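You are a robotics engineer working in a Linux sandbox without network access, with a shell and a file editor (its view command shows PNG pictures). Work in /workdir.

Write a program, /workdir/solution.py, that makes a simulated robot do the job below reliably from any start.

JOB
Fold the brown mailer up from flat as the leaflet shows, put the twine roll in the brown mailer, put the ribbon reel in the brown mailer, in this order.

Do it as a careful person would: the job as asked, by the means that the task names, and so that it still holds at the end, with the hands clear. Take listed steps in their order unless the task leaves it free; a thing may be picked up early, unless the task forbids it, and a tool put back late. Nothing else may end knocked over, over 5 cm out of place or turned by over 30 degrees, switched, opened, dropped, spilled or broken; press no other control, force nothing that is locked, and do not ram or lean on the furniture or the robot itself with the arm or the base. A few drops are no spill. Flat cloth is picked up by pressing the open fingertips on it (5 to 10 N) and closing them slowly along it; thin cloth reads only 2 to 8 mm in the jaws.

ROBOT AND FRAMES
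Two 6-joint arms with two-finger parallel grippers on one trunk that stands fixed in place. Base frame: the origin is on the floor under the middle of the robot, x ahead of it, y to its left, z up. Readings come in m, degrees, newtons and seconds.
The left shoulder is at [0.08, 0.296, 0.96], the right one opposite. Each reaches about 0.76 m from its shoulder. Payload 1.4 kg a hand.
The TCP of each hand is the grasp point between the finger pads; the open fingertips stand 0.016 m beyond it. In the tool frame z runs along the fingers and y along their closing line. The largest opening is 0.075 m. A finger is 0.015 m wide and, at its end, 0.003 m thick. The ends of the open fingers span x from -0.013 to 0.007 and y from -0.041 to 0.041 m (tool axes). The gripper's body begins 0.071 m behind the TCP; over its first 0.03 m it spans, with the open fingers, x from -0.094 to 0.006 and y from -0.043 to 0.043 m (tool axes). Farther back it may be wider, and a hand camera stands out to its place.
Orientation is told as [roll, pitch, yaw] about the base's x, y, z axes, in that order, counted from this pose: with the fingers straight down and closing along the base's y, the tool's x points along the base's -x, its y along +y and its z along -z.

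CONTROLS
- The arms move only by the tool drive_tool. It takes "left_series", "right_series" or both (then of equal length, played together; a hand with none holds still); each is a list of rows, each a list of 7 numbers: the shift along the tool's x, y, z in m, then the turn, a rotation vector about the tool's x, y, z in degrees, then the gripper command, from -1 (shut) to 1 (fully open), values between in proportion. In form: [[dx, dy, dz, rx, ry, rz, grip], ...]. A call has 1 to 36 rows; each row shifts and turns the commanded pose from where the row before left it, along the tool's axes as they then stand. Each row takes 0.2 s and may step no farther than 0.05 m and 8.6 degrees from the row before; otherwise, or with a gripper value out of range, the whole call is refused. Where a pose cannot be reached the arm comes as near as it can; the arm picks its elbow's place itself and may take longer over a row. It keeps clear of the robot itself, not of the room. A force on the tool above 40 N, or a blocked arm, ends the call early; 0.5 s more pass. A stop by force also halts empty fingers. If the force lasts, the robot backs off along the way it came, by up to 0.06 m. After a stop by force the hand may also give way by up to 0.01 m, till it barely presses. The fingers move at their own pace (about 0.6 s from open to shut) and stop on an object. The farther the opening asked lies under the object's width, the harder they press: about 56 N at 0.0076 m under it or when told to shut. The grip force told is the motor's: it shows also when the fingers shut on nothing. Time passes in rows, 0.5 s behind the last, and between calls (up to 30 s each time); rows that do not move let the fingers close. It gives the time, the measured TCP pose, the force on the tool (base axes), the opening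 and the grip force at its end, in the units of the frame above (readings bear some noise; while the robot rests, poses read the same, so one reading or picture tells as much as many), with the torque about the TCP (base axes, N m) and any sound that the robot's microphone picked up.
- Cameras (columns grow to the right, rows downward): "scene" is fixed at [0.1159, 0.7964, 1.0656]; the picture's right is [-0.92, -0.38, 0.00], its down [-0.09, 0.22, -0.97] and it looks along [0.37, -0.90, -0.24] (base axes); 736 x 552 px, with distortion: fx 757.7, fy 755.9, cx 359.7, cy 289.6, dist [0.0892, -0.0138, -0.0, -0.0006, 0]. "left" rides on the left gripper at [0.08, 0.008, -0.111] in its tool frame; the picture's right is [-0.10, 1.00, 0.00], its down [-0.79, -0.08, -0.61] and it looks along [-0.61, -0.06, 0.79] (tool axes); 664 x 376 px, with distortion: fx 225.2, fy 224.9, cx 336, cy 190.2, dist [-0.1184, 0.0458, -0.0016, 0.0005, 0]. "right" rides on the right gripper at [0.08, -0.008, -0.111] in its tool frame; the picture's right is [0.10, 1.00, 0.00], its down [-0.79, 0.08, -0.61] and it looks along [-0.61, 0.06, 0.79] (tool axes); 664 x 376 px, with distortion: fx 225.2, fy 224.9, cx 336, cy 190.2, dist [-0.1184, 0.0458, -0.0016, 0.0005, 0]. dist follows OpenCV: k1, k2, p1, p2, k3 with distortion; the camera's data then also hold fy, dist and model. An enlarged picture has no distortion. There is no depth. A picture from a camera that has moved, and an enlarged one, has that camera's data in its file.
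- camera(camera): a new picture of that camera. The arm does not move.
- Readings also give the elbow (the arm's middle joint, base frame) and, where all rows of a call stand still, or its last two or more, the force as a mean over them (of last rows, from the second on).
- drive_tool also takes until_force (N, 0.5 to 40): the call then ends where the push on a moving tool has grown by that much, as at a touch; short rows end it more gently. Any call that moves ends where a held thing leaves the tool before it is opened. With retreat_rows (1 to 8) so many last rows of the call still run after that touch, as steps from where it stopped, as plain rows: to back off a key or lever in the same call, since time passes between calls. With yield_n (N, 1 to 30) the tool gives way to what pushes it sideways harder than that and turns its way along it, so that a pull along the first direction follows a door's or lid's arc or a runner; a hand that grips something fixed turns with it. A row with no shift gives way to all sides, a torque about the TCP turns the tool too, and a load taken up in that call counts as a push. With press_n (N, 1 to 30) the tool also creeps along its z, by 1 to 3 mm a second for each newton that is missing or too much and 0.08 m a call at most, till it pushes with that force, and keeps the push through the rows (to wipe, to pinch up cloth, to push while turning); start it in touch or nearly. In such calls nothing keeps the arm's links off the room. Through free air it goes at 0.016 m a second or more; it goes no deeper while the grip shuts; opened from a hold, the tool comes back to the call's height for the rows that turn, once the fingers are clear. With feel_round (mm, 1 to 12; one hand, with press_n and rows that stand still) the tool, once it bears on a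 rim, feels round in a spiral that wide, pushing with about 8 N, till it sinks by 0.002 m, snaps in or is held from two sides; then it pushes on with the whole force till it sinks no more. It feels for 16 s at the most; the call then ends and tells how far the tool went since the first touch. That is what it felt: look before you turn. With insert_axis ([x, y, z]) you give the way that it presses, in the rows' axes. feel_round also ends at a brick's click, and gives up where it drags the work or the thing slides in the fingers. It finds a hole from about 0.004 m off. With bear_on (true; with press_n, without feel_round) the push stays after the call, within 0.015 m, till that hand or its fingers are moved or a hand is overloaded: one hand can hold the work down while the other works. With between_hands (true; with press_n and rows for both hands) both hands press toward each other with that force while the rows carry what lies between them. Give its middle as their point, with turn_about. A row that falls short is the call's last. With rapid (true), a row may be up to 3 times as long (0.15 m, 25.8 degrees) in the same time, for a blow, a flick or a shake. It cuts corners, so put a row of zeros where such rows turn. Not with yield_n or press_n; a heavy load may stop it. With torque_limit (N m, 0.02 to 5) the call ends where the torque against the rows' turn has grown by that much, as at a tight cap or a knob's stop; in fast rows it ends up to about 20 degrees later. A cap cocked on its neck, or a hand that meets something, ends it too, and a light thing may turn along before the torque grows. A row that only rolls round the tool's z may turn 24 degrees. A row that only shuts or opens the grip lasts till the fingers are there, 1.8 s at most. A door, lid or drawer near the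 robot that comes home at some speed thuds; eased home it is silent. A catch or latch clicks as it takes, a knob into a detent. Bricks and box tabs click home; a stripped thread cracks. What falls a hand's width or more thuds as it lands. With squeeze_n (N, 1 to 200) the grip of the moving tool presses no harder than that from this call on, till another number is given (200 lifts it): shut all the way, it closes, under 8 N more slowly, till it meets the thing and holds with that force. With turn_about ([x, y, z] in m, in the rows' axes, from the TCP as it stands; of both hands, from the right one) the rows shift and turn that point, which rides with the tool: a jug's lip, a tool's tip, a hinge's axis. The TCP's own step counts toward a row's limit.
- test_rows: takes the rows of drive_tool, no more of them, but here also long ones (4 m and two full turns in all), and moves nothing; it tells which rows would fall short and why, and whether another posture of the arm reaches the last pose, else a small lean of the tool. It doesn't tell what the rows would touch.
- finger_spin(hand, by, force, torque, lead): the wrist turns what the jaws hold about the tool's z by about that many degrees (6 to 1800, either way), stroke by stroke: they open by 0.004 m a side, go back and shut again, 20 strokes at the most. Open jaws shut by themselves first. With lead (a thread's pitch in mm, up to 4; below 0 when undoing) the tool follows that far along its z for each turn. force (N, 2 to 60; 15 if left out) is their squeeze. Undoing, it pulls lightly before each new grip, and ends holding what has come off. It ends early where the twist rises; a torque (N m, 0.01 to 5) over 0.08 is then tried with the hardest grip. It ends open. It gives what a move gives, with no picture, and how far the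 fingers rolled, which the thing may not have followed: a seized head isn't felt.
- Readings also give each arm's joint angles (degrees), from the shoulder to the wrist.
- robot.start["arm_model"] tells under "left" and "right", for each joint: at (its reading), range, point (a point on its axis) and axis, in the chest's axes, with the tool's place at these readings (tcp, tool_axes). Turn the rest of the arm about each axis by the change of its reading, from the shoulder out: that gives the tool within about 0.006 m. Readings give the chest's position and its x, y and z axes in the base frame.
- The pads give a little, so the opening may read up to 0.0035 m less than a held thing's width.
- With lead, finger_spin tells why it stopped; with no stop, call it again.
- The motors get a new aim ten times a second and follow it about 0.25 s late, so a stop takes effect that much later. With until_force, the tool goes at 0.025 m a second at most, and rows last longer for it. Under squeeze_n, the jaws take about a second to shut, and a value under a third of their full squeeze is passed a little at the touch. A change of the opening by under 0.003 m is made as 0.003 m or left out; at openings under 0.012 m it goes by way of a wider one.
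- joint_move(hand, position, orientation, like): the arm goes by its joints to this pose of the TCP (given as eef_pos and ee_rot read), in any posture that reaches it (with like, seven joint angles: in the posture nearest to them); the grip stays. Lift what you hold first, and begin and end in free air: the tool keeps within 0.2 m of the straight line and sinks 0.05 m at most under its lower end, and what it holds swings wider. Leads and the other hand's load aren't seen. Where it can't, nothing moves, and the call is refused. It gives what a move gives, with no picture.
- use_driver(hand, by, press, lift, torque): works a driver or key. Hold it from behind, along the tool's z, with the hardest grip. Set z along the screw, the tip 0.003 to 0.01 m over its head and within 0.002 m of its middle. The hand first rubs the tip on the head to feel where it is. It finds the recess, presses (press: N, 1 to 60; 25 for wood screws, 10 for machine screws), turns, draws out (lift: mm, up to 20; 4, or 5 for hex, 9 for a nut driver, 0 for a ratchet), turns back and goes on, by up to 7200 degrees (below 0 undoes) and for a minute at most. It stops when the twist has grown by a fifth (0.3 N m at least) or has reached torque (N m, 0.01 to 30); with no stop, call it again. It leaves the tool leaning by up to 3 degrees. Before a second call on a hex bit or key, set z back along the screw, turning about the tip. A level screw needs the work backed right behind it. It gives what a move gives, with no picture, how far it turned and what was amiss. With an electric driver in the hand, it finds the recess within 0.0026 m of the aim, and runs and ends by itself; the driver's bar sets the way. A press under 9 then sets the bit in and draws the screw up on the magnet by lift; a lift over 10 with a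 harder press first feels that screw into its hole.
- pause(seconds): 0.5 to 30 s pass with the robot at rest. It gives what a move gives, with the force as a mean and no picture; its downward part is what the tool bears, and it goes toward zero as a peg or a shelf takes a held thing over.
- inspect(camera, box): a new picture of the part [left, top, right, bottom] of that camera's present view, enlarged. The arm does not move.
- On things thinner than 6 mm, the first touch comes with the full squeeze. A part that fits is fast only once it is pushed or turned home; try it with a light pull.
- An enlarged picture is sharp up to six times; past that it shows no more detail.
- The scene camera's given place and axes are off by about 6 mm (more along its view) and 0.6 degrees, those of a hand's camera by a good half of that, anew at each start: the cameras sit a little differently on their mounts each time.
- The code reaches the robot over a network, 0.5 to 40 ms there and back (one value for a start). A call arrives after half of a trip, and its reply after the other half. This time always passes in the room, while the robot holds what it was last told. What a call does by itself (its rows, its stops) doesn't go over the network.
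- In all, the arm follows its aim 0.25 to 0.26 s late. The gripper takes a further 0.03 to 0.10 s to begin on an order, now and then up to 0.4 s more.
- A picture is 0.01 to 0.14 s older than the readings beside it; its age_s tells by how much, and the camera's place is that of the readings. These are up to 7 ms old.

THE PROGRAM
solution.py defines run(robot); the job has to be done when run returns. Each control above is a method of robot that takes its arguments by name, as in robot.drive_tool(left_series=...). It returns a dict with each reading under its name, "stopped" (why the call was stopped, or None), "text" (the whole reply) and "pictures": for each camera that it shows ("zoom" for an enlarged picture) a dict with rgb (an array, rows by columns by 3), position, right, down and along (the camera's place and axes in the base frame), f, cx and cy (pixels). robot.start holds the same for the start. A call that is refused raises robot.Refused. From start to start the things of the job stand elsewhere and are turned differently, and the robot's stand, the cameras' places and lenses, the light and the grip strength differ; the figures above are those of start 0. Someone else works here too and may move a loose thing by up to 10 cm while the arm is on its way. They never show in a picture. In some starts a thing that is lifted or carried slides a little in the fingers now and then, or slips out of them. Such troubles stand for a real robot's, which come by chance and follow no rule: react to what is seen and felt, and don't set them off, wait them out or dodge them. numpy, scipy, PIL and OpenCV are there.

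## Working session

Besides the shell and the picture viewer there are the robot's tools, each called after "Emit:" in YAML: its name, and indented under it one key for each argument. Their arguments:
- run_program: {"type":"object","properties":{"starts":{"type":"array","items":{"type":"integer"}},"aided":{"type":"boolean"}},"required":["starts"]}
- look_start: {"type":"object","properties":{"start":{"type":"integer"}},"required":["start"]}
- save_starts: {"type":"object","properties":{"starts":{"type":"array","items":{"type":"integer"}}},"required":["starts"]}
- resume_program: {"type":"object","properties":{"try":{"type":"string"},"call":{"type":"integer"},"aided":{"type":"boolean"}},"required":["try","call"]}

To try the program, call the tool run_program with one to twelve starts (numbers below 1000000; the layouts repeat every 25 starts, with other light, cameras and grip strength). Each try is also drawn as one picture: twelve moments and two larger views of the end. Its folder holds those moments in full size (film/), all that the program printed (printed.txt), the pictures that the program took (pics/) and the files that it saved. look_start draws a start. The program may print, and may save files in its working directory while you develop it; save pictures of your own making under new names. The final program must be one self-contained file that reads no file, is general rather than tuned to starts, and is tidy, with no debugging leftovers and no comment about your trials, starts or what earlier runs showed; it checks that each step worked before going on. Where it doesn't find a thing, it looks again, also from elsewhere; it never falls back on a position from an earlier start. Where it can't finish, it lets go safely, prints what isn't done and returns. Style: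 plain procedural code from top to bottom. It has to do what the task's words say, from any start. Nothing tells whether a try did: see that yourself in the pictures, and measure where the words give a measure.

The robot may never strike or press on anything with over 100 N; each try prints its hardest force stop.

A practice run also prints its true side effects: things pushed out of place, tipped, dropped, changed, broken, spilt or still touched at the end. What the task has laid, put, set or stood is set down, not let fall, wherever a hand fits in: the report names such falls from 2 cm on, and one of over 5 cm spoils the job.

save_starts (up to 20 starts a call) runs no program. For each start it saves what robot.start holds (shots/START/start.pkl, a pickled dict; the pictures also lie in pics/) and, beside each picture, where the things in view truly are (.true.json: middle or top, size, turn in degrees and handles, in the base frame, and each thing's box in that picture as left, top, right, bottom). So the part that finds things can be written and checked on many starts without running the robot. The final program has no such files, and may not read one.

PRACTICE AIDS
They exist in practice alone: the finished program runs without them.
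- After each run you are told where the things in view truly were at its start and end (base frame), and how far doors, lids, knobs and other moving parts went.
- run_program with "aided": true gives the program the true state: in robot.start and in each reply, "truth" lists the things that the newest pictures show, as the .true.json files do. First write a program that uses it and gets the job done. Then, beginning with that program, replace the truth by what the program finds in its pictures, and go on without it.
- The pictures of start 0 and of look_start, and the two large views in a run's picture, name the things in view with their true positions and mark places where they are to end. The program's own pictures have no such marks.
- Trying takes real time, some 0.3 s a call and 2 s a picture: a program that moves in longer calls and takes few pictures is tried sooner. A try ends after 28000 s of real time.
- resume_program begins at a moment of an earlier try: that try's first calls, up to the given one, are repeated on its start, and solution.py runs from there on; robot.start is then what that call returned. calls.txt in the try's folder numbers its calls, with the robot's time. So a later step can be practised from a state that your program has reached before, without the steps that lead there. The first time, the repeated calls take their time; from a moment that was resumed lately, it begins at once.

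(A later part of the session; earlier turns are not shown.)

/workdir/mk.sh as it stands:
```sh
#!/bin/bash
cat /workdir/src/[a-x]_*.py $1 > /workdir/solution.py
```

```bash
cd /workdir && ./mk.sh && python3 -c "import ast;ast.parse(open('solution.py').read())"
```

```text
(no output)
```

Emit:
run_program:
  starts: [50,52,53,54,55,57,58,64,65,67,73,74]
  aided: true

```text
start 50: the program ran to its end; ended at 1200 s after 772 calls; force stops 0; side effects: none; picture: runs/062_start50/film.png
truly, at the start (base frame, m): brown mailer middle [0.504, 0.139, 0.741], turned 169.0 degrees; twine roll middle [0.394, 0.313, 0.759], turned -74.0 degrees; brown mailer inside top [0.503, 0.135, 0.743], turned 169.0 degrees; ribbon reel middle [0.471, -0.162, 0.75], turned -115.0 degrees; brown mailer right inner wall middle [0.333, 0.172, 0.741], turned to -0.0 degrees (shut 90.0, open 0.0); brown mailer right wall top middle [0.362, 0.166, 0.741], turned to -0.0 degrees (shut 90.0, open 0.0); brown mailer right front ear middle [0.413, 0.235, 0.741], turned to -0.0 degrees (shut 90.0, open 0.0); brown mailer right outer wall middle [0.391, 0.161, 0.741], turned to -0.0 degrees (shut 90.0, open 0.0); brown mailer right back ear middle [0.385, 0.084, 0.741], turned to 0.0 degrees (shut 90.0, open 0.0); brown mailer front wall middle [0.519, 0.216, 0.741], turned to 0.0 degrees (shut 90.0, open 0.0); brown mailer right lid wing middle [0.381, 0.005, 0.741], turned to 0.0 degrees (shut 90.0, open 0.0); brown mailer back wall middle [0.49, 0.063, 0.741], turned to -0.0 degrees (shut 90.0, open 0.0); brown mailer lid middle [0.475, -0.012, 0.741], turned to -0.0 degrees (shut 90.0, open 0.0); brown mailer left front ear middle [0.624, 0.195, 0.741], turned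 to -0.0 degrees (shut 90.0, open 0.0); brown mailer left outer wall middle [0.617, 0.118, 0.741], turned to -0.0 degrees (shut 90.0, open 0.0); brown mailer left back ear middle [0.595, 0.044, 0.741], turned to 0.0 degrees (shut 90.0, open 0.0)
truly, at the end (base frame, m): brown mailer middle [0.466, -0.003, 0.741], turned -99.0 degrees; twine roll middle [0.479, 0.031, 0.762], turned -81.0 degrees; brown mailer inside top [0.47, -0.004, 0.743], turned -99.0 degrees; ribbon reel middle [0.456, -0.03, 0.753], turned -122.0 degrees; brown mailer right lid wing middle [0.503, -0.107, 0.845], turned to 0.3 degrees (shut 90.0, open 0.0); brown mailer right wall top middle [0.453, -0.087, 0.794], turned to 93.6 degrees (shut 90.0, open 0.0); brown mailer left wall top middle [0.48, 0.081, 0.794], turned to 93.7 degrees (shut 90.0, open 0.0); brown mailer right outer wall middle [0.452, -0.091, 0.768], turned to 89.5 degrees (shut 90.0, open 0.0); brown mailer left lid wing middle [0.534, 0.083, 0.845], turned to -0.2 degrees (shut 90.0, open 0.0); brown mailer right inner wall middle [0.453, -0.084, 0.768], turned to 85.7 degrees (shut 90.0, open 0.0); brown mailer left outer wall middle [0.48, 0.084, 0.768], turned to 89.5 degrees (shut 90.0, open 0.0); brown mailer left inner wall middle [0.479, 0.077, 0.768], turned to 85.5 degrees (shut 90.0, open 0.0); brown mailer tuck flap middle [0.513, -0.011, 0.916], turned to 16.1 degrees (shut 90.0, open 0.0); brown mailer front wall middle [0.415, 0.005, 0.768], turned to 89.3 degrees (shut 90.0, open 0.0); brown mailer lid middle [0.519, -0.012, 0.844], turned to -0.2 degrees (shut 90.0, open 0.0); wooden tray middle [0.515, 0.595, 0.754], turned -90.0 degrees
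truly, parts that move: brown mailer right inner wall turns from 90 (shut) to 0 (open) degrees: -0 at the start, -0.5 to 110.1 on the way, 85.7 at the end; brown mailer right wall top turns from 90 (shut) to 0 (open) degrees: -0 at the start, -0 to 98.1 on the way, 93.6 at the end; brown mailer right front ear turns from 90 (shut) to 0 (open) degrees: -0 at the start, -27 to 161.5 on the way, 89.4 at the end; brown mailer right outer wall turns from 90 (shut) to 0 (open) degrees: -0 at the start, -0.3 to 90.5 on the way, 89.5 at the end; brown mailer right back ear turns from 90 (shut) to 0 (open) degrees: 0 at the start, 0 to 140.5 on the way, 89.4 at the end; brown mailer front wall turns from 90 (shut) to 0 (open) degrees: 0 at the start, 0 to 145.9 on the way, 89.3 at the end; brown mailer right lid wing turns from 90 (shut) to 0 (open) degrees: 0 at the start, 0 to 0.6 on the way, 0.3 at the end; brown mailer back wall turns from 90 (shut) to 0 (open) degrees: -0 at the start, -0.1 to 127.1 on the way, 89.2 at the end
The mailer is folded, with the twine roll and the ribbon reel in it.

start 52: the program ran to its end; ended at 1297 s after 840 calls; force stops 1, the hardest at 40 N; side effects: none; picture: runs/062_start52/film.png
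truly, at the start (base frame, m): brown mailer middle [0.472, -0.096, 0.741], turned -18.0 degrees; twine roll middle [0.355, 0.208, 0.759], turned -156.0 degrees; brown mailer inside top [0.473, -0.092, 0.743], turned -18.0 degrees; ribbon reel middle [0.337, -0.369, 0.75], turned -27.0 degrees; brown mailer left inner wall middle [0.307, -0.042, 0.741], turned to -0.0 degrees (shut 90.0, open 0.0); brown mailer left wall top middle [0.334, -0.051, 0.741], turned to -0.0 degrees (shut 90.0, open 0.0); brown mailer left back ear middle [0.394, 0.01, 0.741], turned to 0.0 degrees (shut 90.0, open 0.0); brown mailer left outer wall middle [0.363, -0.06, 0.741], turned to -0.0 degrees (shut 90.0, open 0.0); brown mailer left lid wing middle [0.429, 0.081, 0.741], turned to 0.0 degrees (shut 90.0, open 0.0); brown mailer left front ear middle [0.346, -0.136, 0.741], turned to -0.0 degrees (shut 90.0, open 0.0); brown mailer back wall middle [0.496, -0.022, 0.741], turned to -0.0 degrees (shut 90.0, open 0.0); brown mailer lid middle [0.52, 0.051, 0.741], turned to -0.0 degrees (shut 90.0, open 0.0); brown mailer front wall middle [0.448, -0.17, 0.741], turned to 0.0 degrees (shut 90.0, open 0.0); brown mailer tuck flap middle [0.543, 0.12, 0.741], turned to -0.0 degrees (shut 90.0, open 0.0); brown mailer right back ear middle [0.598, -0.057, 0.741], turned to 0.0 degrees (shut 90.0, open 0.0); brown mailer right lid wing middle [0.612, 0.021, 0.741], turned to 0.0 degrees (shut 90.0, open 0.0)
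truly, at the end (base frame, m): brown mailer middle [0.335, -0.278, 0.8], turned -86.0 degrees; twine roll middle [0.604, 0.216, 0.759], turned -156.0 degrees; brown mailer inside top [0.337, -0.278, 0.797], turned -86.0 degrees; ribbon reel middle [0.452, -0.396, 0.75], turned -29.0 degrees; brown mailer front wall middle [0.357, -0.272, 0.854], turned to 88.5 degrees (shut 90.0, open 0.0); brown mailer right outer wall middle [0.364, -0.38, 0.811], turned to 52.5 degrees (shut 90.0, open 0.0); brown mailer right inner wall middle [0.394, -0.367, 0.812], turned to 67.6 degrees (shut 90.0, open 0.0); brown mailer left outer wall middle [0.355, -0.188, 0.794], turned to 89.5 degrees (shut 90.0, open 0.0); brown mailer right lid wing middle [0.449, -0.37, 0.762], turned to 1.5 degrees (shut 90.0, open 0.0); brown mailer lid middle [0.441, -0.275, 0.752], turned to -0.4 degrees (shut 90.0, open 0.0); wooden tray middle [0.415, 0.445, 0.754], turned -90.0 degrees; brown mailer tuck flap middle [0.512, -0.268, 0.761], turned to 16.9 degrees (shut 90.0, open 0.0); brown mailer left lid wing middle [0.435, -0.179, 0.744], turned to 1.4 degrees (shut 90.0, open 0.0)
truly, parts that move: brown mailer left inner wall turns from 90 (shut) to 0 (open) degrees: -0 at the start, -0 to 113 on the way, 84.8 at the end; brown mailer left wall top turns from 90 (shut) to 0 (open) degrees: -0 at the start, -0 to 98.7 on the way, 94.4 at the end; brown mailer left back ear turns from 90 (shut) to 0 (open) degrees: 0 at the start, 0 to 141.9 on the way, 89.4 at the end; brown mailer left outer wall turns from 90 (shut) to 0 (open) degrees: -0 at the start, -0.3 to 90.5 on the way, 89.5 at the end; brown mailer left lid wing turns from 90 (shut) to 0 (open) degrees: 0 at the start, 0 to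 1.4 on the way, 1.4 at the end; brown mailer left front ear turns from 90 (shut) to 0 (open) degrees: -0 at the start, -24.2 to 160.4 on the way, 89.4 at the end; brown mailer back wall turns from 90 (shut) to 0 (open) degrees: -0 at the start, -0.2 to 127.5 on the way, 88.1 at the end; brown mailer lid turns from 90 (shut) to 0 (open) degrees: -0 at the start, -10.6 to 11.8 on the way, -0.4 at the end
Stopped, because the mailer is no longer seen as it should stand. Not done: fold the mailer, put the twine roll in the mailer, put the ribbon reel in the mailer.

start 53: the program ran to its end; ended at 1269 s after 814 calls; force stops 0; side effects: none; picture: runs/062_start53/film.png
truly, at the start (base frame, m): brown mailer middle [0.489, -0.024, 0.741], turned -95.0 degrees; twine roll middle [0.485, 0.248, 0.759], turned -127.0 degrees; brown mailer inside top [0.493, -0.024, 0.743], turned -95.0 degrees; ribbon reel middle [0.378, -0.279, 0.75], turned 155.0 degrees; brown mailer right front ear middle [0.403, -0.123, 0.741], turned to -0.0 degrees (shut 90.0, open 0.0); brown mailer right inner wall middle [0.473, -0.197, 0.741], turned to -0.0 degrees (shut 90.0, open 0.0); brown mailer right wall top middle [0.476, -0.168, 0.741], turned to -0.0 degrees (shut 90.0, open 0.0); brown mailer right outer wall middle [0.479, -0.138, 0.741], turned to -0.0 degrees (shut 90.0, open 0.0); brown mailer front wall middle [0.412, -0.017, 0.741], turned to 0.0 degrees (shut 90.0, open 0.0); brown mailer right back ear middle [0.556, -0.137, 0.741], turned to 0.0 degrees (shut 90.0, open 0.0); brown mailer back wall middle [0.567, -0.031, 0.741], turned to -0.0 degrees (shut 90.0, open 0.0); wooden tray middle [0.515, 0.495, 0.754], turned -90.0 degrees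; brown mailer right lid wing middle [0.635, -0.133, 0.741], turned to 0.0 degrees (shut 90.0, open 0.0); brown mailer left front ear middle [0.423, 0.09, 0.741], turned to -0.0 degrees (shut 90.0, open 0.0); brown mailer left outer wall middle [0.5, 0.091, 0.741], turned to -0.0 degrees (shut 90.0, open 0.0); brown mailer lid middle [0.643, -0.038, 0.741], turned to -0.0 degrees (shut 90.0, open 0.0)
truly, at the end (base frame, m): brown mailer middle [0.464, -0.01, 0.741], turned -94.0 degrees; twine roll middle [0.473, 0.028, 0.762], turned -130.0 degrees; brown mailer inside top [0.468, -0.011, 0.743], turned -94.0 degrees; ribbon reel middle [0.455, -0.035, 0.753], turned 154.0 degrees; brown mailer right lid wing middle [0.51, -0.11, 0.845], turned to 0.1 degrees (shut 90.0, open 0.0); brown mailer right wall top middle [0.458, -0.095, 0.794], turned to 92.8 degrees (shut 90.0, open 0.0); brown mailer right outer wall middle [0.458, -0.099, 0.768], turned to 89.5 degrees (shut 90.0, open 0.0); wooden tray middle [0.515, 0.495, 0.754], turned -90.0 degrees; brown mailer right inner wall middle [0.458, -0.092, 0.768], turned to 86.5 degrees (shut 90.0, open 0.0); brown mailer left lid wing middle [0.523, 0.082, 0.845], turned to -0.9 degrees (shut 90.0, open 0.0); brown mailer left wall top middle [0.469, 0.075, 0.794], turned to 95.0 degrees (shut 90.0, open 0.0); brown mailer left outer wall middle [0.47, 0.078, 0.768], turned to 89.5 degrees (shut 90.0, open 0.0); brown mailer left inner wall middle [0.469, 0.071, 0.768], turned to 84.2 degrees (shut 90.0, open 0.0); brown mailer tuck flap middle [0.511, -0.014, 0.916], turned to 16.0 degrees (shut 90.0, open 0.0); brown mailer lid middle [0.516, -0.014, 0.844], turned to -0.2 degrees (shut 90.0, open 0.0); brown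 mailer front wall middle [0.412, -0.007, 0.768], turned to 89.3 degrees (shut 90.0, open 0.0)
truly, parts that move: brown mailer right front ear turns from 90 (shut) to 0 (open) degrees: -0 at the start, -27.9 to 160.3 on the way, 89.4 at the end; brown mailer right inner wall turns from 90 (shut) to 0 (open) degrees: -0 at the start, -0 to 109.9 on the way, 86.5 at the end; brown mailer right wall top turns from 90 (shut) to 0 (open) degrees: -0 at the start, -0.1 to 98.4 on the way, 92.8 at the end; brown mailer right outer wall turns from 90 (shut) to 0 (open) degrees: -0 at the start, -0.2 to 90.5 on the way, 89.5 at the end; brown mailer front wall turns from 90 (shut) to 0 (open) degrees: 0 at the start, 0 to 146.4 on the way, 89.3 at the end; brown mailer right back ear turns from 90 (shut) to 0 (open) degrees: 0 at the start, 0 to 145.5 on the way, 89.4 at the end; brown mailer back wall turns from 90 (shut) to 0 (open) degrees: -0 at the start, -0.1 to 128.5 on the way, 89.3 at the end; brown mailer right lid wing turns from 90 (shut) to 0 (open) degrees: 0 at the start, 0 to 0.3 on the way, 0.1 at the end
The mailer is folded, with the twine roll and the ribbon reel in it.

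start 54: the program ran to its end; ended at 1111 s after 722 calls; force stops 1, the hardest at 40 N; side effects: none; picture: runs/062_start54/film.png
truly, at the start (base frame, m): brown mailer middle [0.484, 0.028, 0.741], turned -81.0 degrees; twine roll middle [0.654, 0.236, 0.759], turned -110.0 degrees; brown mailer inside top [0.488, 0.028, 0.743], turned -81.0 degrees; ribbon reel middle [0.539, -0.25, 0.75], turned 77.0 degrees; brown mailer right front ear middle [0.425, -0.09, 0.741], turned to -0.0 degrees (shut 90.0, open 0.0); brown mailer front wall middle [0.407, 0.016, 0.741], turned to 0.0 degrees (shut 90.0, open 0.0); brown mailer right outer wall middle [0.502, -0.086, 0.741], turned to -0.0 degrees (shut 90.0, open 0.0); brown mailer right wall top middle [0.506, -0.116, 0.741], turned to -0.0 degrees (shut 90.0, open 0.0); brown mailer right inner wall middle [0.511, -0.144, 0.741], turned to -0.0 degrees (shut 90.0, open 0.0); wooden tray middle [0.565, 0.545, 0.754], turned -90.0 degrees; brown mailer left front ear middle [0.392, 0.122, 0.741], turned to -0.0 degrees (shut 90.0, open 0.0); brown mailer right back ear middle [0.576, -0.067, 0.741], turned to 0.0 degrees (shut 90.0, open 0.0); brown mailer left outer wall middle [0.467, 0.141, 0.741], turned to -0.0 degrees (shut 90.0, open 0.0); brown mailer back wall middle [0.562, 0.04, 0.741], turned to -0.0 degrees (shut 90.0, open 0.0); brown mailer left wall top middle [0.462, 0.171, 0.741], turned to -0.0 degrees (shut 90.0, open 0.0); brown mailer left inner wall middle [0.458, 0.199, 0.741], turned to -0.0 degrees (shut 90.0, open 0.0)
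truly, at the end (base frame, m): brown mailer middle [0.477, -0.006, 0.742], turned -97.0 degrees; twine roll middle [0.491, 0.027, 0.762], turned -114.0 degrees; brown mailer inside top [0.481, -0.006, 0.743], turned -97.0 degrees; ribbon reel middle [0.468, -0.032, 0.753], turned 73.0 degrees; brown mailer right lid wing middle [0.517, -0.107, 0.845], turned to 0.2 degrees (shut 90.0, open 0.0); brown mailer right wall top middle [0.467, -0.09, 0.794], turned to 93.6 degrees (shut 90.0, open 0.0); brown mailer right outer wall middle [0.467, -0.094, 0.768], turned to 89.5 degrees (shut 90.0, open 0.0); brown mailer right inner wall middle [0.467, -0.086, 0.768], turned to 85.6 degrees (shut 90.0, open 0.0); brown mailer left wall top middle [0.488, 0.079, 0.794], turned to 95.0 degrees (shut 90.0, open 0.0); brown mailer left lid wing middle [0.54, 0.083, 0.845], turned to 0.2 degrees (shut 90.0, open 0.0); brown mailer left outer wall middle [0.488, 0.082, 0.768], turned to 89.5 degrees (shut 90.0, open 0.0); brown mailer left inner wall middle [0.487, 0.075, 0.768], turned to 84.2 degrees (shut 90.0, open 0.0); brown mailer tuck flap middle [0.523, -0.011, 0.917], turned to 13.6 degrees (shut 90.0, open 0.0); wooden tray middle [0.565, 0.545, 0.754], turned -90.0 degrees; brown mailer lid middle [0.529, -0.012, 0.844], turned to -0.2 degrees (shut 90.0, open 0.0); brown mailer front wall middle [0.426, 0.001, 0.768], turned to 89.6 degrees (shut 90.0, open 0.0)
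truly, parts that move: brown mailer right front ear turns from 90 (shut) to 0 (open) degrees: -0 at the start, -27.9 to 157.8 on the way, 89.4 at the end; brown mailer front wall turns from 90 (shut) to 0 (open) degrees: 0 at the start, 0 to 146.8 on the way, 89.6 at the end; brown mailer right outer wall turns from 90 (shut) to 0 (open) degrees: -0 at the start, -0.3 to 90.4 on the way, 89.5 at the end; brown mailer right wall top turns from 90 (shut) to 0 (open) degrees: -0 at the start, -0.1 to 98.4 on the way, 93.6 at the end; brown mailer right inner wall turns from 90 (shut) to 0 (open) degrees: -0 at the start, -0.1 to 110.5 on the way, 85.6 at the end; brown mailer left front ear turns from 90 (shut) to 0 (open) degrees: -0 at the start, -27.9 to 163.6 on the way, 89.4 at the end; brown mailer right back ear turns from 90 (shut) to 0 (open) degrees: 0 at the start, 0 to 142.3 on the way, 89.4 at the end; brown mailer left outer wall turns from 90 (shut) to 0 (open) degrees: -0 at the start, -0.2 to 90.5 on the way, 89.5 at the end
The mailer is folded, with the twine roll and the ribbon reel in it.

start 55: the program ran to its end; ended at 1227 s after 784 calls; force stops 0; side effects: none; picture: runs/062_start55/film.png
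truly, at the start (base frame, m): brown mailer middle [0.379, -0.084, 0.741], turned -137.0 degrees; twine roll middle [0.454, 0.185, 0.759], turned -13.0 degrees; brown mailer inside top [0.382, -0.087, 0.743], turned -137.0 degrees; ribbon reel middle [0.385, -0.376, 0.75], turned 34.0 degrees; wooden tray middle [0.415, 0.445, 0.754], turned -90.0 degrees; brown mailer right back ear middle [0.353, -0.213, 0.741], turned to 0.0 degrees (shut 90.0, open 0.0); brown mailer right wall top middle [0.273, -0.183, 0.741], turned to -0.0 degrees (shut 90.0, open 0.0); brown mailer right inner wall middle [0.252, -0.203, 0.741], turned to 0.0 degrees (shut 90.0, open 0.0); brown mailer right outer wall middle [0.295, -0.163, 0.741], turned to -0.0 degrees (shut 90.0, open 0.0); brown mailer right lid wing middle [0.415, -0.263, 0.741], turned to 0.0 degrees (shut 90.0, open 0.0); brown mailer back wall middle [0.432, -0.141, 0.741], turned to -0.0 degrees (shut 90.0, open 0.0); brown mailer right front ear middle [0.248, -0.102, 0.741], turned to -0.0 degrees (shut 90.0, open 0.0); brown mailer lid middle [0.485, -0.196, 0.741], turned to -0.0 degrees (shut 90.0, open 0.0); brown mailer front wall middle [0.326, -0.027, 0.741], turned to 0.0 degrees (shut 90.0, open 0.0); brown mailer tuck flap middle [0.534, -0.249, 0.741], turned to -0.0 degrees (shut 90.0, open 0.0); brown mailer left back ear middle [0.509, -0.066, 0.741], turned to 0.0 degrees (shut 90.0, open 0.0)
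truly, at the end (base frame, m): brown mailer middle [0.458, -0.004, 0.741], turned -93.0 degrees; twine roll middle [0.466, 0.032, 0.762], turned -16.0 degrees; brown mailer inside top [0.462, -0.004, 0.743], turned -93.0 degrees; ribbon reel middle [0.449, -0.031, 0.753], turned 30.0 degrees; wooden tray middle [0.415, 0.445, 0.754], turned -90.0 degrees; brown mailer right lid wing middle [0.505, -0.102, 0.845], turned to 0.2 degrees (shut 90.0, open 0.0); brown mailer right wall top middle [0.453, -0.089, 0.794], turned to 92.0 degrees (shut 90.0, open 0.0); brown mailer left lid wing middle [0.515, 0.09, 0.845], turned to 0.2 degrees (shut 90.0, open 0.0); brown mailer right outer wall middle [0.453, -0.092, 0.768], turned to 89.5 degrees (shut 90.0, open 0.0); brown mailer left wall top middle [0.462, 0.081, 0.794], turned to 94.6 degrees (shut 90.0, open 0.0); brown mailer right inner wall middle [0.453, -0.085, 0.769], turned to 87.2 degrees (shut 90.0, open 0.0); brown mailer left outer wall middle [0.462, 0.085, 0.768], turned to 89.5 degrees (shut 90.0, open 0.0); brown mailer left inner wall middle [0.462, 0.078, 0.768], turned to 84.6 degrees (shut 90.0, open 0.0); brown mailer tuck flap middle [0.506, -0.006, 0.917], turned to 13.2 degrees (shut 90.0, open 0.0); brown mailer lid middle [0.51, -0.006, 0.844], turned to -0.1 degrees (shut 90.0, open 0.0); brown mailer front wall middle [0.406, -0.001, 0.768], turned to 89.4 degrees (shut 90.0, open 0.0)
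truly, parts that move: brown mailer right back ear turns from 90 (shut) to 0 (open) degrees: 0 at the start, 0 to 142.9 on the way, 89.4 at the end; brown mailer right wall top turns from 90 (shut) to 0 (open) degrees: -0 at the start, -0 to 93.5 on the way, 92 at the end; brown mailer right inner wall turns from 90 (shut) to 0 (open) degrees: 0 at the start, -0.1 to 111.7 on the way, 87.2 at the end; brown mailer right outer wall turns from 90 (shut) to 0 (open) degrees: -0 at the start, -0.3 to 90.4 on the way, 89.5 at the end; brown mailer right lid wing turns from 90 (shut) to 0 (open) degrees: 0 at the start, 0 to 0.3 on the way, 0.2 at the end; brown mailer back wall turns from 90 (shut) to 0 (open) degrees: -0 at the start, -0.1 to 128.2 on the way, 89.4 at the end; brown mailer right front ear turns from 90 (shut) to 0 (open) degrees: -0 at the start, -23.4 to 159.5 on the way, 89.4 at the end; brown mailer lid turns from 90 (shut) to 0 (open) degrees: -0 at the start, -14 to 12.1 on the way, -0.1 at the end
The mailer is folded, with the twine roll and the ribbon reel in it.

start 57: the program ran to its end; ended at 1172 s after 734 calls; force stops 0; side effects: none; picture: runs/062_start57/film.png
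truly, at the start (base frame, m): brown mailer middle [0.471, -0.063, 0.741], turned -99.0 degrees; twine roll middle [0.587, 0.18, 0.759], turned -6.0 degrees; brown mailer inside top [0.475, -0.064, 0.743], turned -99.0 degrees; ribbon reel middle [0.513, -0.317, 0.75], turned -73.0 degrees; wooden tray middle [0.565, 0.495, 0.754], turned -90.0 degrees; brown mailer right inner wall middle [0.444, -0.235, 0.741], turned to -0.0 degrees (shut 90.0, open 0.0); brown mailer right wall top middle [0.449, -0.207, 0.741], turned to -0.0 degrees (shut 90.0, open 0.0); brown mailer right front ear middle [0.379, -0.158, 0.741], turned to -0.0 degrees (shut 90.0, open 0.0)
truly, at the end (base frame, m): brown mailer middle [0.477, -0.02, 0.741], turned -91.0 degrees; twine roll middle [0.488, 0.014, 0.762], turned -6.0 degrees; brown mailer inside top [0.481, -0.02, 0.743], turned -91.0 degrees; ribbon reel middle [0.469, -0.046, 0.753], turned -73.0 degrees; brown mailer right lid wing middle [0.526, -0.117, 0.845], turned to 0.2 degrees (shut 90.0, open 0.0); brown mailer right wall top middle [0.475, -0.105, 0.794], turned to 93.0 degrees (shut 90.0, open 0.0); brown mailer right outer wall middle [0.475, -0.109, 0.768], turned to 89.5 degrees (shut 90.0, open 0.0); brown mailer right inner wall middle [0.475, -0.101, 0.768], turned to 86.2 degrees (shut 90.0, open 0.0); brown mailer left lid wing middle [0.531, 0.075, 0.845], turned to -0.7 degrees (shut 90.0, open 0.0); brown mailer left wall top middle [0.479, 0.065, 0.794], turned to 94.9 degrees (shut 90.0, open 0.0); brown mailer left outer wall middle [0.479, 0.068, 0.768], turned to 89.5 degrees (shut 90.0, open 0.0); wooden tray middle [0.565, 0.495, 0.754], turned -90.0 degrees; brown mailer left inner wall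 middle [0.479, 0.061, 0.768], turned to 84.3 degrees (shut 90.0, open 0.0); brown mailer tuck flap middle [0.523, -0.021, 0.916], turned to 16.4 degrees (shut 90.0, open 0.0); brown mailer front wall middle [0.425, -0.019, 0.768], turned to 89.4 degrees (shut 90.0, open 0.0); brown mailer lid middle [0.529, -0.021, 0.844], turned to -0.1 degrees (shut 90.0, open 0.0)
truly, parts that move: brown mailer right inner wall turns from 90 (shut) to 0 (open) degrees: -0 at the start, -0.4 to 110.3 on the way, 86.2 at the end; brown mailer right wall top turns from 90 (shut) to 0 (open) degrees: -0 at the start, -0 to 98.3 on the way, 93 at the end; brown mailer right front ear turns from 90 (shut) to 0 (open) degrees: -0 at the start, -27.9 to 161.9 on the way, 89.4 at the end; brown mailer left inner wall turns from 90 (shut) to 0 (open) degrees: -0 at the start, -0.6 to 111 on the way, 84.3 at the end; brown mailer left front ear turns from 90 (shut) to 0 (open) degrees: -0 at the start, -27.9 to 161.9 on the way, 89.4 at the end; brown mailer left wall top turns from 90 (shut) to 0 (open) degrees: -0 at the start, -0.1 to 99 on the way, 94.9 at the end; brown mailer left outer wall turns from 90 (shut) to 0 (open) degrees: -0 at the start, -0.3 to 90.5 on the way, 89.5 at the end; brown mailer left back ear turns from 90 (shut) to 0 (open) degrees: 0 at the start, 0 to 144.7 on the way, 89.4 at the end
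The mailer is folded, with the twine roll and the ribbon reel in it.

start 58: the program ran to its end; ended at 1168 s after 760 calls; force stops 0; side effects: none; picture: runs/062_start58/film.png
truly, at the start (base frame, m): brown mailer middle [0.399, -0.01, 0.741], turned 32.0 degrees; twine roll middle [0.41, 0.329, 0.759], turned 111.0 degrees; brown mailer inside top [0.396, -0.006, 0.743], turned 32.0 degrees; ribbon reel middle [0.377, -0.287, 0.75], turned -99.0 degrees; brown mailer left front ear middle [0.347, -0.131, 0.741], turned to -0.0 degrees (shut 90.0, open 0.0); brown mailer left outer wall middle [0.301, -0.07, 0.741], turned to -0.0 degrees (shut 90.0, open 0.0); brown mailer left wall top middle [0.275, -0.086, 0.741], turned to -0.0 degrees (shut 90.0, open 0.0); brown mailer left inner wall middle [0.251, -0.101, 0.741], turned to -0.0 degrees (shut 90.0, open 0.0); brown mailer left back ear middle [0.267, -0.001, 0.741], turned to 0.0 degrees (shut 90.0, open 0.0); brown mailer front wall middle [0.439, -0.076, 0.741], turned to 0.0 degrees (shut 90.0, open 0.0); brown mailer left lid wing middle [0.235, 0.072, 0.741], turned to 0.0 degrees (shut 90.0, open 0.0); brown mailer lid middle [0.317, 0.122, 0.741], turned to -0.0 degrees (shut 90.0, open 0.0); brown mailer back wall middle [0.357, 0.057, 0.741], turned to -0.0 degrees (shut 90.0, open 0.0); brown mailer tuck flap middle [0.279, 0.183, 0.741], turned to -0.0 degrees (shut 90.0, open 0.0); brown mailer right lid wing middle [0.399, 0.173, 0.741], turned to 0.0 degrees (shut 90.0, open 0.0); brown mailer right front ear middle [0.53, -0.019, 0.741], turned to -0.0 degrees (shut 90.0, open 0.0)
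truly, at the end (base frame, m): brown mailer middle [0.452, 0.024, 0.741], turned -93.0 degrees; twine roll middle [0.458, 0.06, 0.762], turned 108.0 degrees; brown mailer inside top [0.456, 0.024, 0.743], turned -93.0 degrees; ribbon reel middle [0.443, -0.004, 0.753], turned -102.0 degrees; brown mailer left lid wing middle [0.51, 0.117, 0.845], turned to 0.2 degrees (shut 90.0, open 0.0); brown mailer left wall top middle [0.457, 0.109, 0.794], turned to 95.0 degrees (shut 90.0, open 0.0); brown mailer left outer wall middle [0.457, 0.112, 0.768], turned to 89.5 degrees (shut 90.0, open 0.0); brown mailer left inner wall middle [0.457, 0.105, 0.768], turned to 84.3 degrees (shut 90.0, open 0.0); brown mailer right lid wing middle [0.5, -0.075, 0.845], turned to -0.7 degrees (shut 90.0, open 0.0); wooden tray middle [0.465, 0.545, 0.754], turned -90.0 degrees; brown mailer right wall top middle [0.448, -0.061, 0.794], turned to 93.4 degrees (shut 90.0, open 0.0); brown mailer right outer wall middle [0.448, -0.065, 0.768], turned to 89.5 degrees (shut 90.0, open 0.0); brown mailer tuck flap middle [0.5, 0.021, 0.916], turned to 16.2 degrees (shut 90.0, open 0.0); brown mailer right inner wall middle [0.448, -0.057, 0.768], turned to 85.8 degrees (shut 90.0, open 0.0); brown mailer right back ear middle [0.477, -0.063, 0.767], turned to 89.4 degrees (shut 90.0, open 0.0); brown mailer front wall middle [0.401, 0.027, 0.768], turned to 89.3 degrees (shut 90.0, open 0.0)
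truly, parts that move: brown mailer left front ear turns from 90 (shut) to 0 (open) degrees: -0 at the start, -27.4 to 162.7 on the way, 89.4 at the end; brown mailer left outer wall turns from 90 (shut) to 0 (open) degrees: -0 at the start, -0.3 to 90.5 on the way, 89.5 at the end; brown mailer left wall top turns from 90 (shut) to 0 (open) degrees: -0 at the start, -0.4 to 99.2 on the way, 95 at the end; brown mailer left inner wall turns from 90 (shut) to 0 (open) degrees: -0 at the start, -0.3 to 111.2 on the way, 84.3 at the end; brown mailer left back ear turns from 90 (shut) to 0 (open) degrees: 0 at the start, 0 to 147 on the way, 89.4 at the end; brown mailer front wall turns from 90 (shut) to 0 (open) degrees: 0 at the start, 0 to 146 on the way, 89.3 at the end; brown mailer left lid wing turns from 90 (shut) to 0 (open) degrees: 0 at the start, 0 to 0.3 on the way, 0.2 at the end; brown mailer lid turns from 90 (shut) to 0 (open) degrees: -0 at the start, -10.3 to 12.3 on the way, -0 at the end
The mailer is folded, with the twine roll and the ribbon reel in it.

start 64: the program ran to its end; ended at 1262 s after 818 calls; force stops 0; side effects: none; picture: runs/062_start64/film.png
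truly, at the start (base frame, m): brown mailer middle [0.449, 0.096, 0.741], turned -106.0 degrees; twine roll middle [0.406, 0.307, 0.759], turned 156.0 degrees; brown mailer inside top [0.453, 0.095, 0.743], turned -106.0 degrees; ribbon reel middle [0.534, -0.112, 0.75], turned -5.0 degrees; brown mailer left front ear middle [0.405, 0.22, 0.741], turned to -0.0 degrees (shut 90.0, open 0.0); brown mailer front wall middle [0.374, 0.118, 0.741], turned to 0.0 degrees (shut 90.0, open 0.0); brown mailer left outer wall middle [0.481, 0.207, 0.741], turned to -0.0 degrees (shut 90.0, open 0.0); brown mailer left wall top middle [0.489, 0.235, 0.741], turned to -0.0 degrees (shut 90.0, open 0.0); brown mailer left inner wall middle [0.497, 0.263, 0.741], turned to -0.0 degrees (shut 90.0, open 0.0); brown mailer right front ear middle [0.346, 0.014, 0.741], turned to -0.0 degrees (shut 90.0, open 0.0); brown mailer left back ear middle [0.552, 0.178, 0.741], turned to 0.0 degrees (shut 90.0, open 0.0); brown mailer back wall middle [0.524, 0.074, 0.741], turned to -0.0 degrees (shut 90.0, open 0.0); brown mailer right outer wall middle [0.417, -0.014, 0.741], turned to -0.0 degrees (shut 90.0, open 0.0); brown mailer right wall top middle [0.409, -0.043, 0.741], turned to -0.0 degrees (shut 90.0, open 0.0); brown mailer right back ear middle [0.493, -0.028, 0.741], turned to 0.0 degrees (shut 90.0, open 0.0); brown mailer right inner wall middle [0.401, -0.071, 0.741], turned to -0.0 degrees (shut 90.0, open 0.0)
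truly, at the end (base frame, m): brown mailer middle [0.46, 0.017, 0.741], turned -96.0 degrees; twine roll middle [0.47, 0.051, 0.762], turned 150.0 degrees; brown mailer inside top [0.464, 0.016, 0.743], turned -96.0 degrees; ribbon reel middle [0.454, -0.01, 0.753], turned -11.0 degrees; brown mailer left wall top middle [0.469, 0.102, 0.794], turned to 94.1 degrees (shut 90.0, open 0.0); brown mailer left lid wing middle [0.526, 0.107, 0.845], turned to 0.2 degrees (shut 90.0, open 0.0); brown mailer right lid wing middle [0.506, -0.084, 0.845], turned to 0.3 degrees (shut 90.0, open 0.0); brown mailer left outer wall middle [0.469, 0.105, 0.768], turned to 89.5 degrees (shut 90.0, open 0.0); brown mailer left inner wall middle [0.468, 0.098, 0.768], turned to 85.1 degrees (shut 90.0, open 0.0); brown mailer right wall top middle [0.452, -0.068, 0.794], turned to 93.7 degrees (shut 90.0, open 0.0); brown mailer right outer wall middle [0.451, -0.071, 0.768], turned to 89.5 degrees (shut 90.0, open 0.0); brown mailer right inner wall middle [0.452, -0.064, 0.768], turned to 85.5 degrees (shut 90.0, open 0.0); brown mailer tuck flap middle [0.517, 0.011, 0.916], turned to 16.5 degrees (shut 90.0, open 0.0); brown mailer front wall middle [0.409, 0.022, 0.768], turned to 89.4 degrees (shut 90.0, open 0.0); brown mailer lid middle [0.516, 0.011, 0.844], turned to -5.8 degrees (shut 90.0, open 0.0); wooden tray middle [0.515, 0.595, 0.754], turned -90.0 degrees
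truly, parts that move: brown mailer left front ear turns from 90 (shut) to 0 (open) degrees: -0 at the start, -32 to 164.9 on the way, 89.7 at the end; brown mailer front wall turns from 90 (shut) to 0 (open) degrees: 0 at the start, 0 to 147.7 on the way, 89.4 at the end; brown mailer left outer wall turns from 90 (shut) to 0 (open) degrees: -0 at the start, -0.3 to 90.5 on the way, 89.5 at the end; brown mailer left wall top turns from 90 (shut) to 0 (open) degrees: -0 at the start, -0.1 to 98.7 on the way, 94.1 at the end; brown mailer left inner wall turns from 90 (shut) to 0 (open) degrees: -0 at the start, -0.3 to 110.4 on the way, 85.1 at the end; brown mailer right front ear turns from 90 (shut) to 0 (open) degrees: -0 at the start, -32 to 158.6 on the way, 89.4 at the end; brown mailer left back ear turns from 90 (shut) to 0 (open) degrees: 0 at the start, 0 to 149.7 on the way, 89.4 at the end; brown mailer back wall turns from 90 (shut) to 0 (open) degrees: -0 at the start, -0.2 to 131.5 on the way, 90.1 at the end
Stopped, because the ribbon reel is not found. Not done: put the ribbon reel in the mailer.

start 65: the program ran to its end; ended at 1354 s after 882 calls; force stops 0; side effects: none; picture: runs/062_start65/film.png
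truly, at the start (base frame, m): brown mailer middle [0.435, -0.091, 0.741], turned -114.0 degrees; twine roll middle [0.579, 0.197, 0.759], turned -14.0 degrees; brown mailer inside top [0.438, -0.093, 0.743], turned -114.0 degrees; ribbon reel middle [0.467, -0.339, 0.75], turned 168.0 degrees; wooden tray middle [0.465, 0.495, 0.754], turned -90.0 degrees; brown mailer right inner wall middle [0.363, -0.249, 0.741], turned to -0.0 degrees (shut 90.0, open 0.0); brown mailer right wall top middle [0.375, -0.223, 0.741], turned to -0.0 degrees (shut 90.0, open 0.0); brown mailer right outer wall middle [0.387, -0.196, 0.741], turned to -0.0 degrees (shut 90.0, open 0.0)
truly, at the end (base frame, m): brown mailer middle [0.464, -0.031, 0.741], turned -94.0 degrees; twine roll middle [0.475, 0.004, 0.762], turned -16.0 degrees; brown mailer inside top [0.468, -0.032, 0.743], turned -94.0 degrees; ribbon reel middle [0.457, -0.056, 0.753], turned 166.0 degrees; brown mailer right lid wing middle [0.513, -0.131, 0.845], turned to 0.2 degrees (shut 90.0, open 0.0); brown mailer right wall top middle [0.458, -0.116, 0.794], turned to 93.0 degrees (shut 90.0, open 0.0); wooden tray middle [0.465, 0.495, 0.754], turned -90.0 degrees; brown mailer right outer wall middle [0.458, -0.12, 0.768], turned to 89.5 degrees (shut 90.0, open 0.0); brown mailer right inner wall middle [0.458, -0.112, 0.768], turned to 86.3 degrees (shut 90.0, open 0.0); brown mailer left wall top middle [0.47, 0.054, 0.794], turned to 94.7 degrees (shut 90.0, open 0.0); brown mailer left lid wing middle [0.527, 0.061, 0.845], turned to 0.3 degrees (shut 90.0, open 0.0); brown mailer tuck flap middle [0.522, -0.035, 0.916], turned to 14.0 degrees (shut 90.0, open 0.0); brown mailer left outer wall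 middle [0.47, 0.057, 0.768], turned to 89.5 degrees (shut 90.0, open 0.0); brown mailer left inner wall middle [0.47, 0.05, 0.768], turned to 84.5 degrees (shut 90.0, open 0.0); brown mailer front wall middle [0.413, -0.028, 0.768], turned to 89.6 degrees (shut 90.0, open 0.0); brown mailer lid middle [0.52, -0.035, 0.844], turned to -5.6 degrees (shut 90.0, open 0.0)
truly, parts that move: brown mailer right inner wall turns from 90 (shut) to 0 (open) degrees: -0 at the start, -0.3 to 110 on the way, 86.3 at the end; brown mailer right wall top turns from 90 (shut) to 0 (open) degrees: -0 at the start, -0.5 to 98.1 on the way, 93 at the end; brown mailer right outer wall turns from 90 (shut) to 0 (open) degrees: -0 at the start, -0.3 to 90.4 on the way, 89.5 at the end; brown mailer left front ear turns from 90 (shut) to 0 (open) degrees: -0 at the start, -23 to 162.9 on the way, 89.4 at the end; brown mailer left inner wall turns from 90 (shut) to 0 (open) degrees: -0 at the start, -0.1 to 111.6 on the way, 84.5 at the end; brown mailer left wall top turns from 90 (shut) to 0 (open) degrees: -0 at the start, -0.1 to 98.7 on the way, 94.7 at the end; brown mailer left outer wall turns from 90 (shut) to 0 (open) degrees: -0 at the start, -0.3 to 90.5 on the way, 89.5 at the end; brown mailer right back ear turns from 90 (shut) to 0 (open) degrees: 0 at the start, 0 to 143.6 on the way, 89.4 at the end
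Stopped, because the ribbon reel is not found. Not done: put the ribbon reel in the mailer.

start 67: the program ran to its end; ended at 1061 s after 678 calls; force stops 0; side effects: none; picture: runs/062_start67/film.png
truly, at the start (base frame, m): brown mailer middle [0.495, 0.081, 0.741], turned -3.0 degrees; twine roll middle [0.436, 0.431, 0.759], turned -49.0 degrees; brown mailer inside top [0.495, 0.085, 0.743], turned -3.0 degrees; ribbon reel middle [0.555, -0.203, 0.75], turned 149.0 degrees; wooden tray middle [0.465, 0.645, 0.754], turned -90.0 degrees; brown mailer tuck flap middle [0.508, 0.308, 0.741], turned to -0.0 degrees (shut 90.0, open 0.0); brown mailer left lid wing middle [0.408, 0.242, 0.741], turned to 0.0 degrees (shut 90.0, open 0.0)
truly, at the end (base frame, m): brown mailer middle [0.463, 0.026, 0.741], turned -91.0 degrees; twine roll middle [0.47, 0.061, 0.762], turned -53.0 degrees; brown mailer inside top [0.467, 0.026, 0.743], turned -91.0 degrees; ribbon reel middle [0.453, -0.001, 0.753], turned 152.0 degrees; brown mailer left lid wing middle [0.517, 0.121, 0.845], turned to 0.2 degrees (shut 90.0, open 0.0); brown mailer left wall top middle [0.465, 0.112, 0.794], turned to 94.9 degrees (shut 90.0, open 0.0); brown mailer left outer wall middle [0.465, 0.115, 0.768], turned to 89.5 degrees (shut 90.0, open 0.0); brown mailer left inner wall middle [0.465, 0.108, 0.768], turned to 84.4 degrees (shut 90.0, open 0.0); brown mailer right lid wing middle [0.514, -0.071, 0.845], turned to -0.9 degrees (shut 90.0, open 0.0); brown mailer right wall top middle [0.461, -0.059, 0.794], turned to 93.6 degrees (shut 90.0, open 0.0); brown mailer tuck flap middle [0.509, 0.025, 0.916], turned to 17.2 degrees (shut 90.0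, open 0.0); brown mailer right outer wall middle [0.461, -0.062, 0.768], turned to 89.5 degrees (shut 90.0, open 0.0); brown mailer right inner wall middle [0.461, -0.055, 0.768], turned to 85.6 degrees (shut 90.0, open 0.0); brown mailer front wall middle [0.411, 0.027, 0.768], turned to 89.5 degrees (shut 90.0, open 0.0); brown mailer lid middle [0.515, 0.025, 0.844], turned to 0.1 degrees (shut 90.0, open 0.0); brown mailer back wall middle [0.515, 0.025, 0.768], turned to 89.5 degrees (shut 90.0, open 0.0)
truly, parts that move: brown mailer tuck flap turns from 90 (shut) to 0 (open) degrees: -0 at the start, -0 to 24.9 on the way, 17.2 at the end; brown mailer left lid wing turns from 90 (shut) to 0 (open) degrees: 0 at the start, 0 to 0.4 on the way, 0.2 at the end; brown mailer left back ear turns from 90 (shut) to 0 (open) degrees: 0 at the start, 0 to 146.1 on the way, 89.4 at the end; brown mailer lid turns from 90 (shut) to 0 (open) degrees: -0 at the start, -13.1 to 11.8 on the way, 0.1 at the end; brown mailer back wall turns from 90 (shut) to 0 (open) degrees: -0 at the start, -0.1 to 128.9 on the way, 89.5 at the end; brown mailer left inner wall turns from 90 (shut) to 0 (open) degrees: -0 at the start, -0 to 111.6 on the way, 84.4 at the end; brown mailer left wall top turns from 90 (shut) to 0 (open) degrees: -0 at the start, -0.1 to 99.1 on the way, 94.9 at the end; brown mailer left outer wall turns from 90 (shut) to 0 (open) degrees: -0 at the start, -0.3 to 90.5 on the way, 89.5 at the end
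The mailer is folded, with the twine roll and the ribbon reel in it.

start 73: the program ran to its end; ended at 1104 s after 719 calls; force stops 0; side effects: none; picture: runs/062_start73/film.png
truly, at the start (base frame, m): brown mailer middle [0.423, -0.119, 0.741], turned 13.0 degrees; twine roll middle [0.405, 0.261, 0.759], turned 16.0 degrees; brown mailer inside top [0.422, -0.115, 0.743], turned 13.0 degrees; ribbon reel middle [0.296, -0.317, 0.75], turned -56.0 degrees; brown mailer tuck flap middle [0.373, 0.103, 0.741], turned to -0.0 degrees (shut 90.0, open 0.0); brown mailer left front ear middle [0.335, -0.217, 0.741], turned to -0.0 degrees (shut 90.0, open 0.0); brown mailer left lid wing middle [0.295, 0.012, 0.741], turned to 0.0 degrees (shut 90.0, open 0.0); brown mailer lid middle [0.389, 0.032, 0.741], turned to -0.0 degrees (shut 90.0, open 0.0); brown mailer left wall top middle [0.281, -0.15, 0.741], turned to -0.0 degrees (shut 90.0, open 0.0); brown mailer left inner wall middle [0.253, -0.156, 0.741], turned to -0.0 degrees (shut 90.0, open 0.0); brown mailer left outer wall middle [0.31, -0.144, 0.741], turned to -0.0 degrees (shut 90.0, open 0.0); brown mailer back wall middle [0.406, -0.042, 0.741], turned to -0.0 degrees (shut 90.0, open 0.0); brown mailer left back ear middle [0.301, -0.067, 0.741], turned to 0.0 degrees (shut 90.0, open 0.0); brown mailer right lid wing middle [0.483, 0.054, 0.741], turned to 0.0 degrees (shut 90.0, open 0.0); brown mailer front wall middle [0.44, -0.194, 0.741], turned to 0.0 degrees (shut 90.0, open 0.0); brown mailer right back ear middle [0.511, -0.021, 0.741], turned to 0.0 degrees (shut 90.0, open 0.0)
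truly, at the end (base frame, m): brown mailer middle [0.433, -0.035, 0.741], turned -99.0 degrees; twine roll middle [0.445, -0.003, 0.762], turned 9.0 degrees; brown mailer inside top [0.437, -0.035, 0.743], turned -99.0 degrees; ribbon reel middle [0.422, -0.062, 0.753], turned -62.0 degrees; brown mailer right lid wing middle [0.47, -0.138, 0.845], turned to 0.3 degrees (shut 90.0, open 0.0); brown mailer right wall top middle [0.42, -0.119, 0.794], turned to 93.8 degrees (shut 90.0, open 0.0); wooden tray middle [0.415, 0.495, 0.754], turned -90.0 degrees; brown mailer right outer wall middle [0.419, -0.122, 0.768], turned to 89.5 degrees (shut 90.0, open 0.0); brown mailer right inner wall middle [0.42, -0.115, 0.768], turned to 85.4 degrees (shut 90.0, open 0.0); brown mailer tuck flap middle [0.479, -0.042, 0.916], turned to 15.7 degrees (shut 90.0, open 0.0); brown mailer left lid wing middle [0.499, 0.052, 0.845], turned to 0.2 degrees (shut 90.0, open 0.0); brown mailer left wall top middle [0.446, 0.05, 0.794], turned to 94.9 degrees (shut 90.0, open 0.0); brown mailer lid middle [0.484, -0.043, 0.844], turned to 0.3 degrees (shut 90.0, open 0.0); brown mailer left outer wall middle [0.446, 0.053, 0.768], turned to 89.5 degrees (shut 90.0, open 0.0); brown mailer left inner wall middle [0.445, 0.046, 0.768], turned to 84.4 degrees (shut 90.0, open 0.0); brown mailer front wall middle [0.382, -0.027, 0.768], turned to 89.4 degrees (shut 90.0, open 0.0)
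truly, parts that move: brown mailer tuck flap turns from 90 (shut) to 0 (open) degrees: -0 at the start, -0 to 41.7 on the way, 15.7 at the end; brown mailer left front ear turns from 90 (shut) to 0 (open) degrees: -0 at the start, -25.6 to 163.8 on the way, 89.4 at the end; brown mailer left lid wing turns from 90 (shut) to 0 (open) degrees: 0 at the start, 0 to 0.3 on the way, 0.2 at the end; brown mailer lid turns from 90 (shut) to 0 (open) degrees: -0 at the start, -9.7 to 11.6 on the way, 0.3 at the end; brown mailer left wall top turns from 90 (shut) to 0 (open) degrees: -0 at the start, -0.2 to 99.1 on the way, 94.9 at the end; brown mailer left inner wall turns from 90 (shut) to 0 (open) degrees: -0 at the start, -0.1 to 110 on the way, 84.4 at the end; brown mailer left outer wall turns from 90 (shut) to 0 (open) degrees: -0 at the start, -0.3 to 90.5 on the way, 89.5 at the end; brown mailer back wall turns from 90 (shut) to 0 (open) degrees: -0 at the start, -0.1 to 128.3 on the way, 89.4 at the end
The mailer is folded, with the twine roll and the ribbon reel in it.

start 74: the program ran to its end; ended at 1061 s after 696 calls; force stops 0; side effects: none; picture: runs/062_start74/film.png
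truly, at the start (base frame, m): brown mailer middle [0.401, 0.101, 0.741], turned -169.0 degrees; twine roll middle [0.308, 0.347, 0.759], turned 122.0 degrees; brown mailer inside top [0.401, 0.097, 0.743], turned -169.0 degrees; ribbon reel middle [0.501, -0.224, 0.75], turned -114.0 degrees; brown mailer right front ear middle [0.281, 0.156, 0.741], turned to -0.0 degrees (shut 90.0, open 0.0); brown mailer front wall middle [0.386, 0.177, 0.741], turned to 0.0 degrees (shut 90.0, open 0.0); brown mailer right outer wall middle [0.288, 0.08, 0.741], turned to -0.0 degrees (shut 90.0, open 0.0); brown mailer right wall top middle [0.258, 0.074, 0.741], turned to -0.0 degrees (shut 90.0, open 0.0); brown mailer left front ear middle [0.492, 0.196, 0.741], turned to -0.0 degrees (shut 90.0, open 0.0); brown mailer right inner wall middle [0.23, 0.069, 0.741], turned to -0.0 degrees (shut 90.0, open 0.0); brown mailer left outer wall middle [0.514, 0.122, 0.741], turned to -0.0 degrees (shut 90.0, open 0.0); brown mailer right back ear middle [0.31, 0.006, 0.741], turned to 0.0 degrees (shut 90.0, open 0.0); brown mailer back wall middle [0.415, 0.024, 0.741], turned to -0.0 degrees (shut 90.0, open 0.0); brown mailer left wall top middle [0.543, 0.128, 0.741], turned to -0.0 degrees (shut 90.0, open 0.0); brown mailer left inner wall middle [0.571, 0.133, 0.741], turned to -0.0 degrees (shut 90.0, open 0.0); brown mailer left back ear middle [0.52, 0.046, 0.741], turned to 0.0 degrees (shut 90.0, open 0.0)
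truly, at the end (base frame, m): brown mailer middle [0.417, 0.064, 0.741], turned -112.0 degrees; twine roll middle [0.591, 0.399, 0.759], turned 123.0 degrees; brown mailer inside top [0.42, 0.062, 0.743], turned -112.0 degrees; ribbon reel middle [0.618, -0.212, 0.75], turned -115.0 degrees; brown mailer left front ear middle [0.419, 0.152, 0.768], turned to 95.4 degrees (shut 90.0, open 0.0); brown mailer left inner wall middle [0.481, 0.224, 0.749], turned to 14.7 degrees (shut 90.0, open 0.0); brown mailer left wall top middle [0.471, 0.198, 0.742], turned to 0.1 degrees (shut 90.0, open 0.0); brown mailer left outer wall middle [0.46, 0.171, 0.742], turned to 0.4 degrees (shut 90.0, open 0.0); brown mailer right inner wall middle [0.366, -0.064, 0.809], turned to 11.7 degrees (shut 90.0, open 0.0); brown mailer left lid wing middle [0.53, 0.122, 0.84], turned to 0.2 degrees (shut 90.0, open 0.0); brown mailer left back ear middle [0.484, 0.131, 0.772], turned to 84.2 degrees (shut 90.0, open 0.0); brown mailer front wall middle [0.367, 0.084, 0.768], turned to 85.6 degrees (shut 90.0, open 0.0); brown mailer right lid wing middle [0.459, -0.056, 0.84], turned to -1.3 degrees (shut 90.0, open 0.0); brown mailer right wall top middle [0.369, -0.054, 0.782], turned to 14.4 degrees (shut 90.0, open 0.0); wooden tray middle [0.415, 0.595, 0.754], turned -90.0 degrees; brown mailer tuck flap middle [0.51, 0.026, 0.91], turned to 12.8 degrees (shut 90.0, open 0.0)
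truly, parts that move: brown mailer right front ear turns from 90 (shut) to 0 (open) degrees: -0 at the start, -27.9 to 167.4 on the way, 90.9 at the end; brown mailer front wall turns from 90 (shut) to 0 (open) degrees: 0 at the start, 0 to 146.3 on the way, 85.6 at the end; brown mailer right outer wall turns from 90 (shut) to 0 (open) degrees: -0 at the start, -0.2 to 90.3 on the way, 48.6 at the end; brown mailer right wall top turns from 90 (shut) to 0 (open) degrees: -0 at the start, -8.9 to 100.4 on the way, 14.4 at the end; brown mailer left front ear turns from 90 (shut) to 0 (open) degrees: -0 at the start, -27.9 to 166.2 on the way, 95.4 at the end; brown mailer right inner wall turns from 90 (shut) to 0 (open) degrees: -0 at the start, -0.1 to 39.9 on the way, 11.7 at the end; brown mailer left outer wall turns from 90 (shut) to 0 (open) degrees: -0 at the start, -0.5 to 3.3 on the way, 0.4 at the end; brown mailer right back ear turns from 90 (shut) to 0 (open) degrees: 0 at the start, 0 to 140.2 on the way, 83.2 at the end
Stopped, because the tab of the right wall is not in its slot. Not done: fold the mailer, put the twine roll in the mailer, put the ribbon reel in the mailer.
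```

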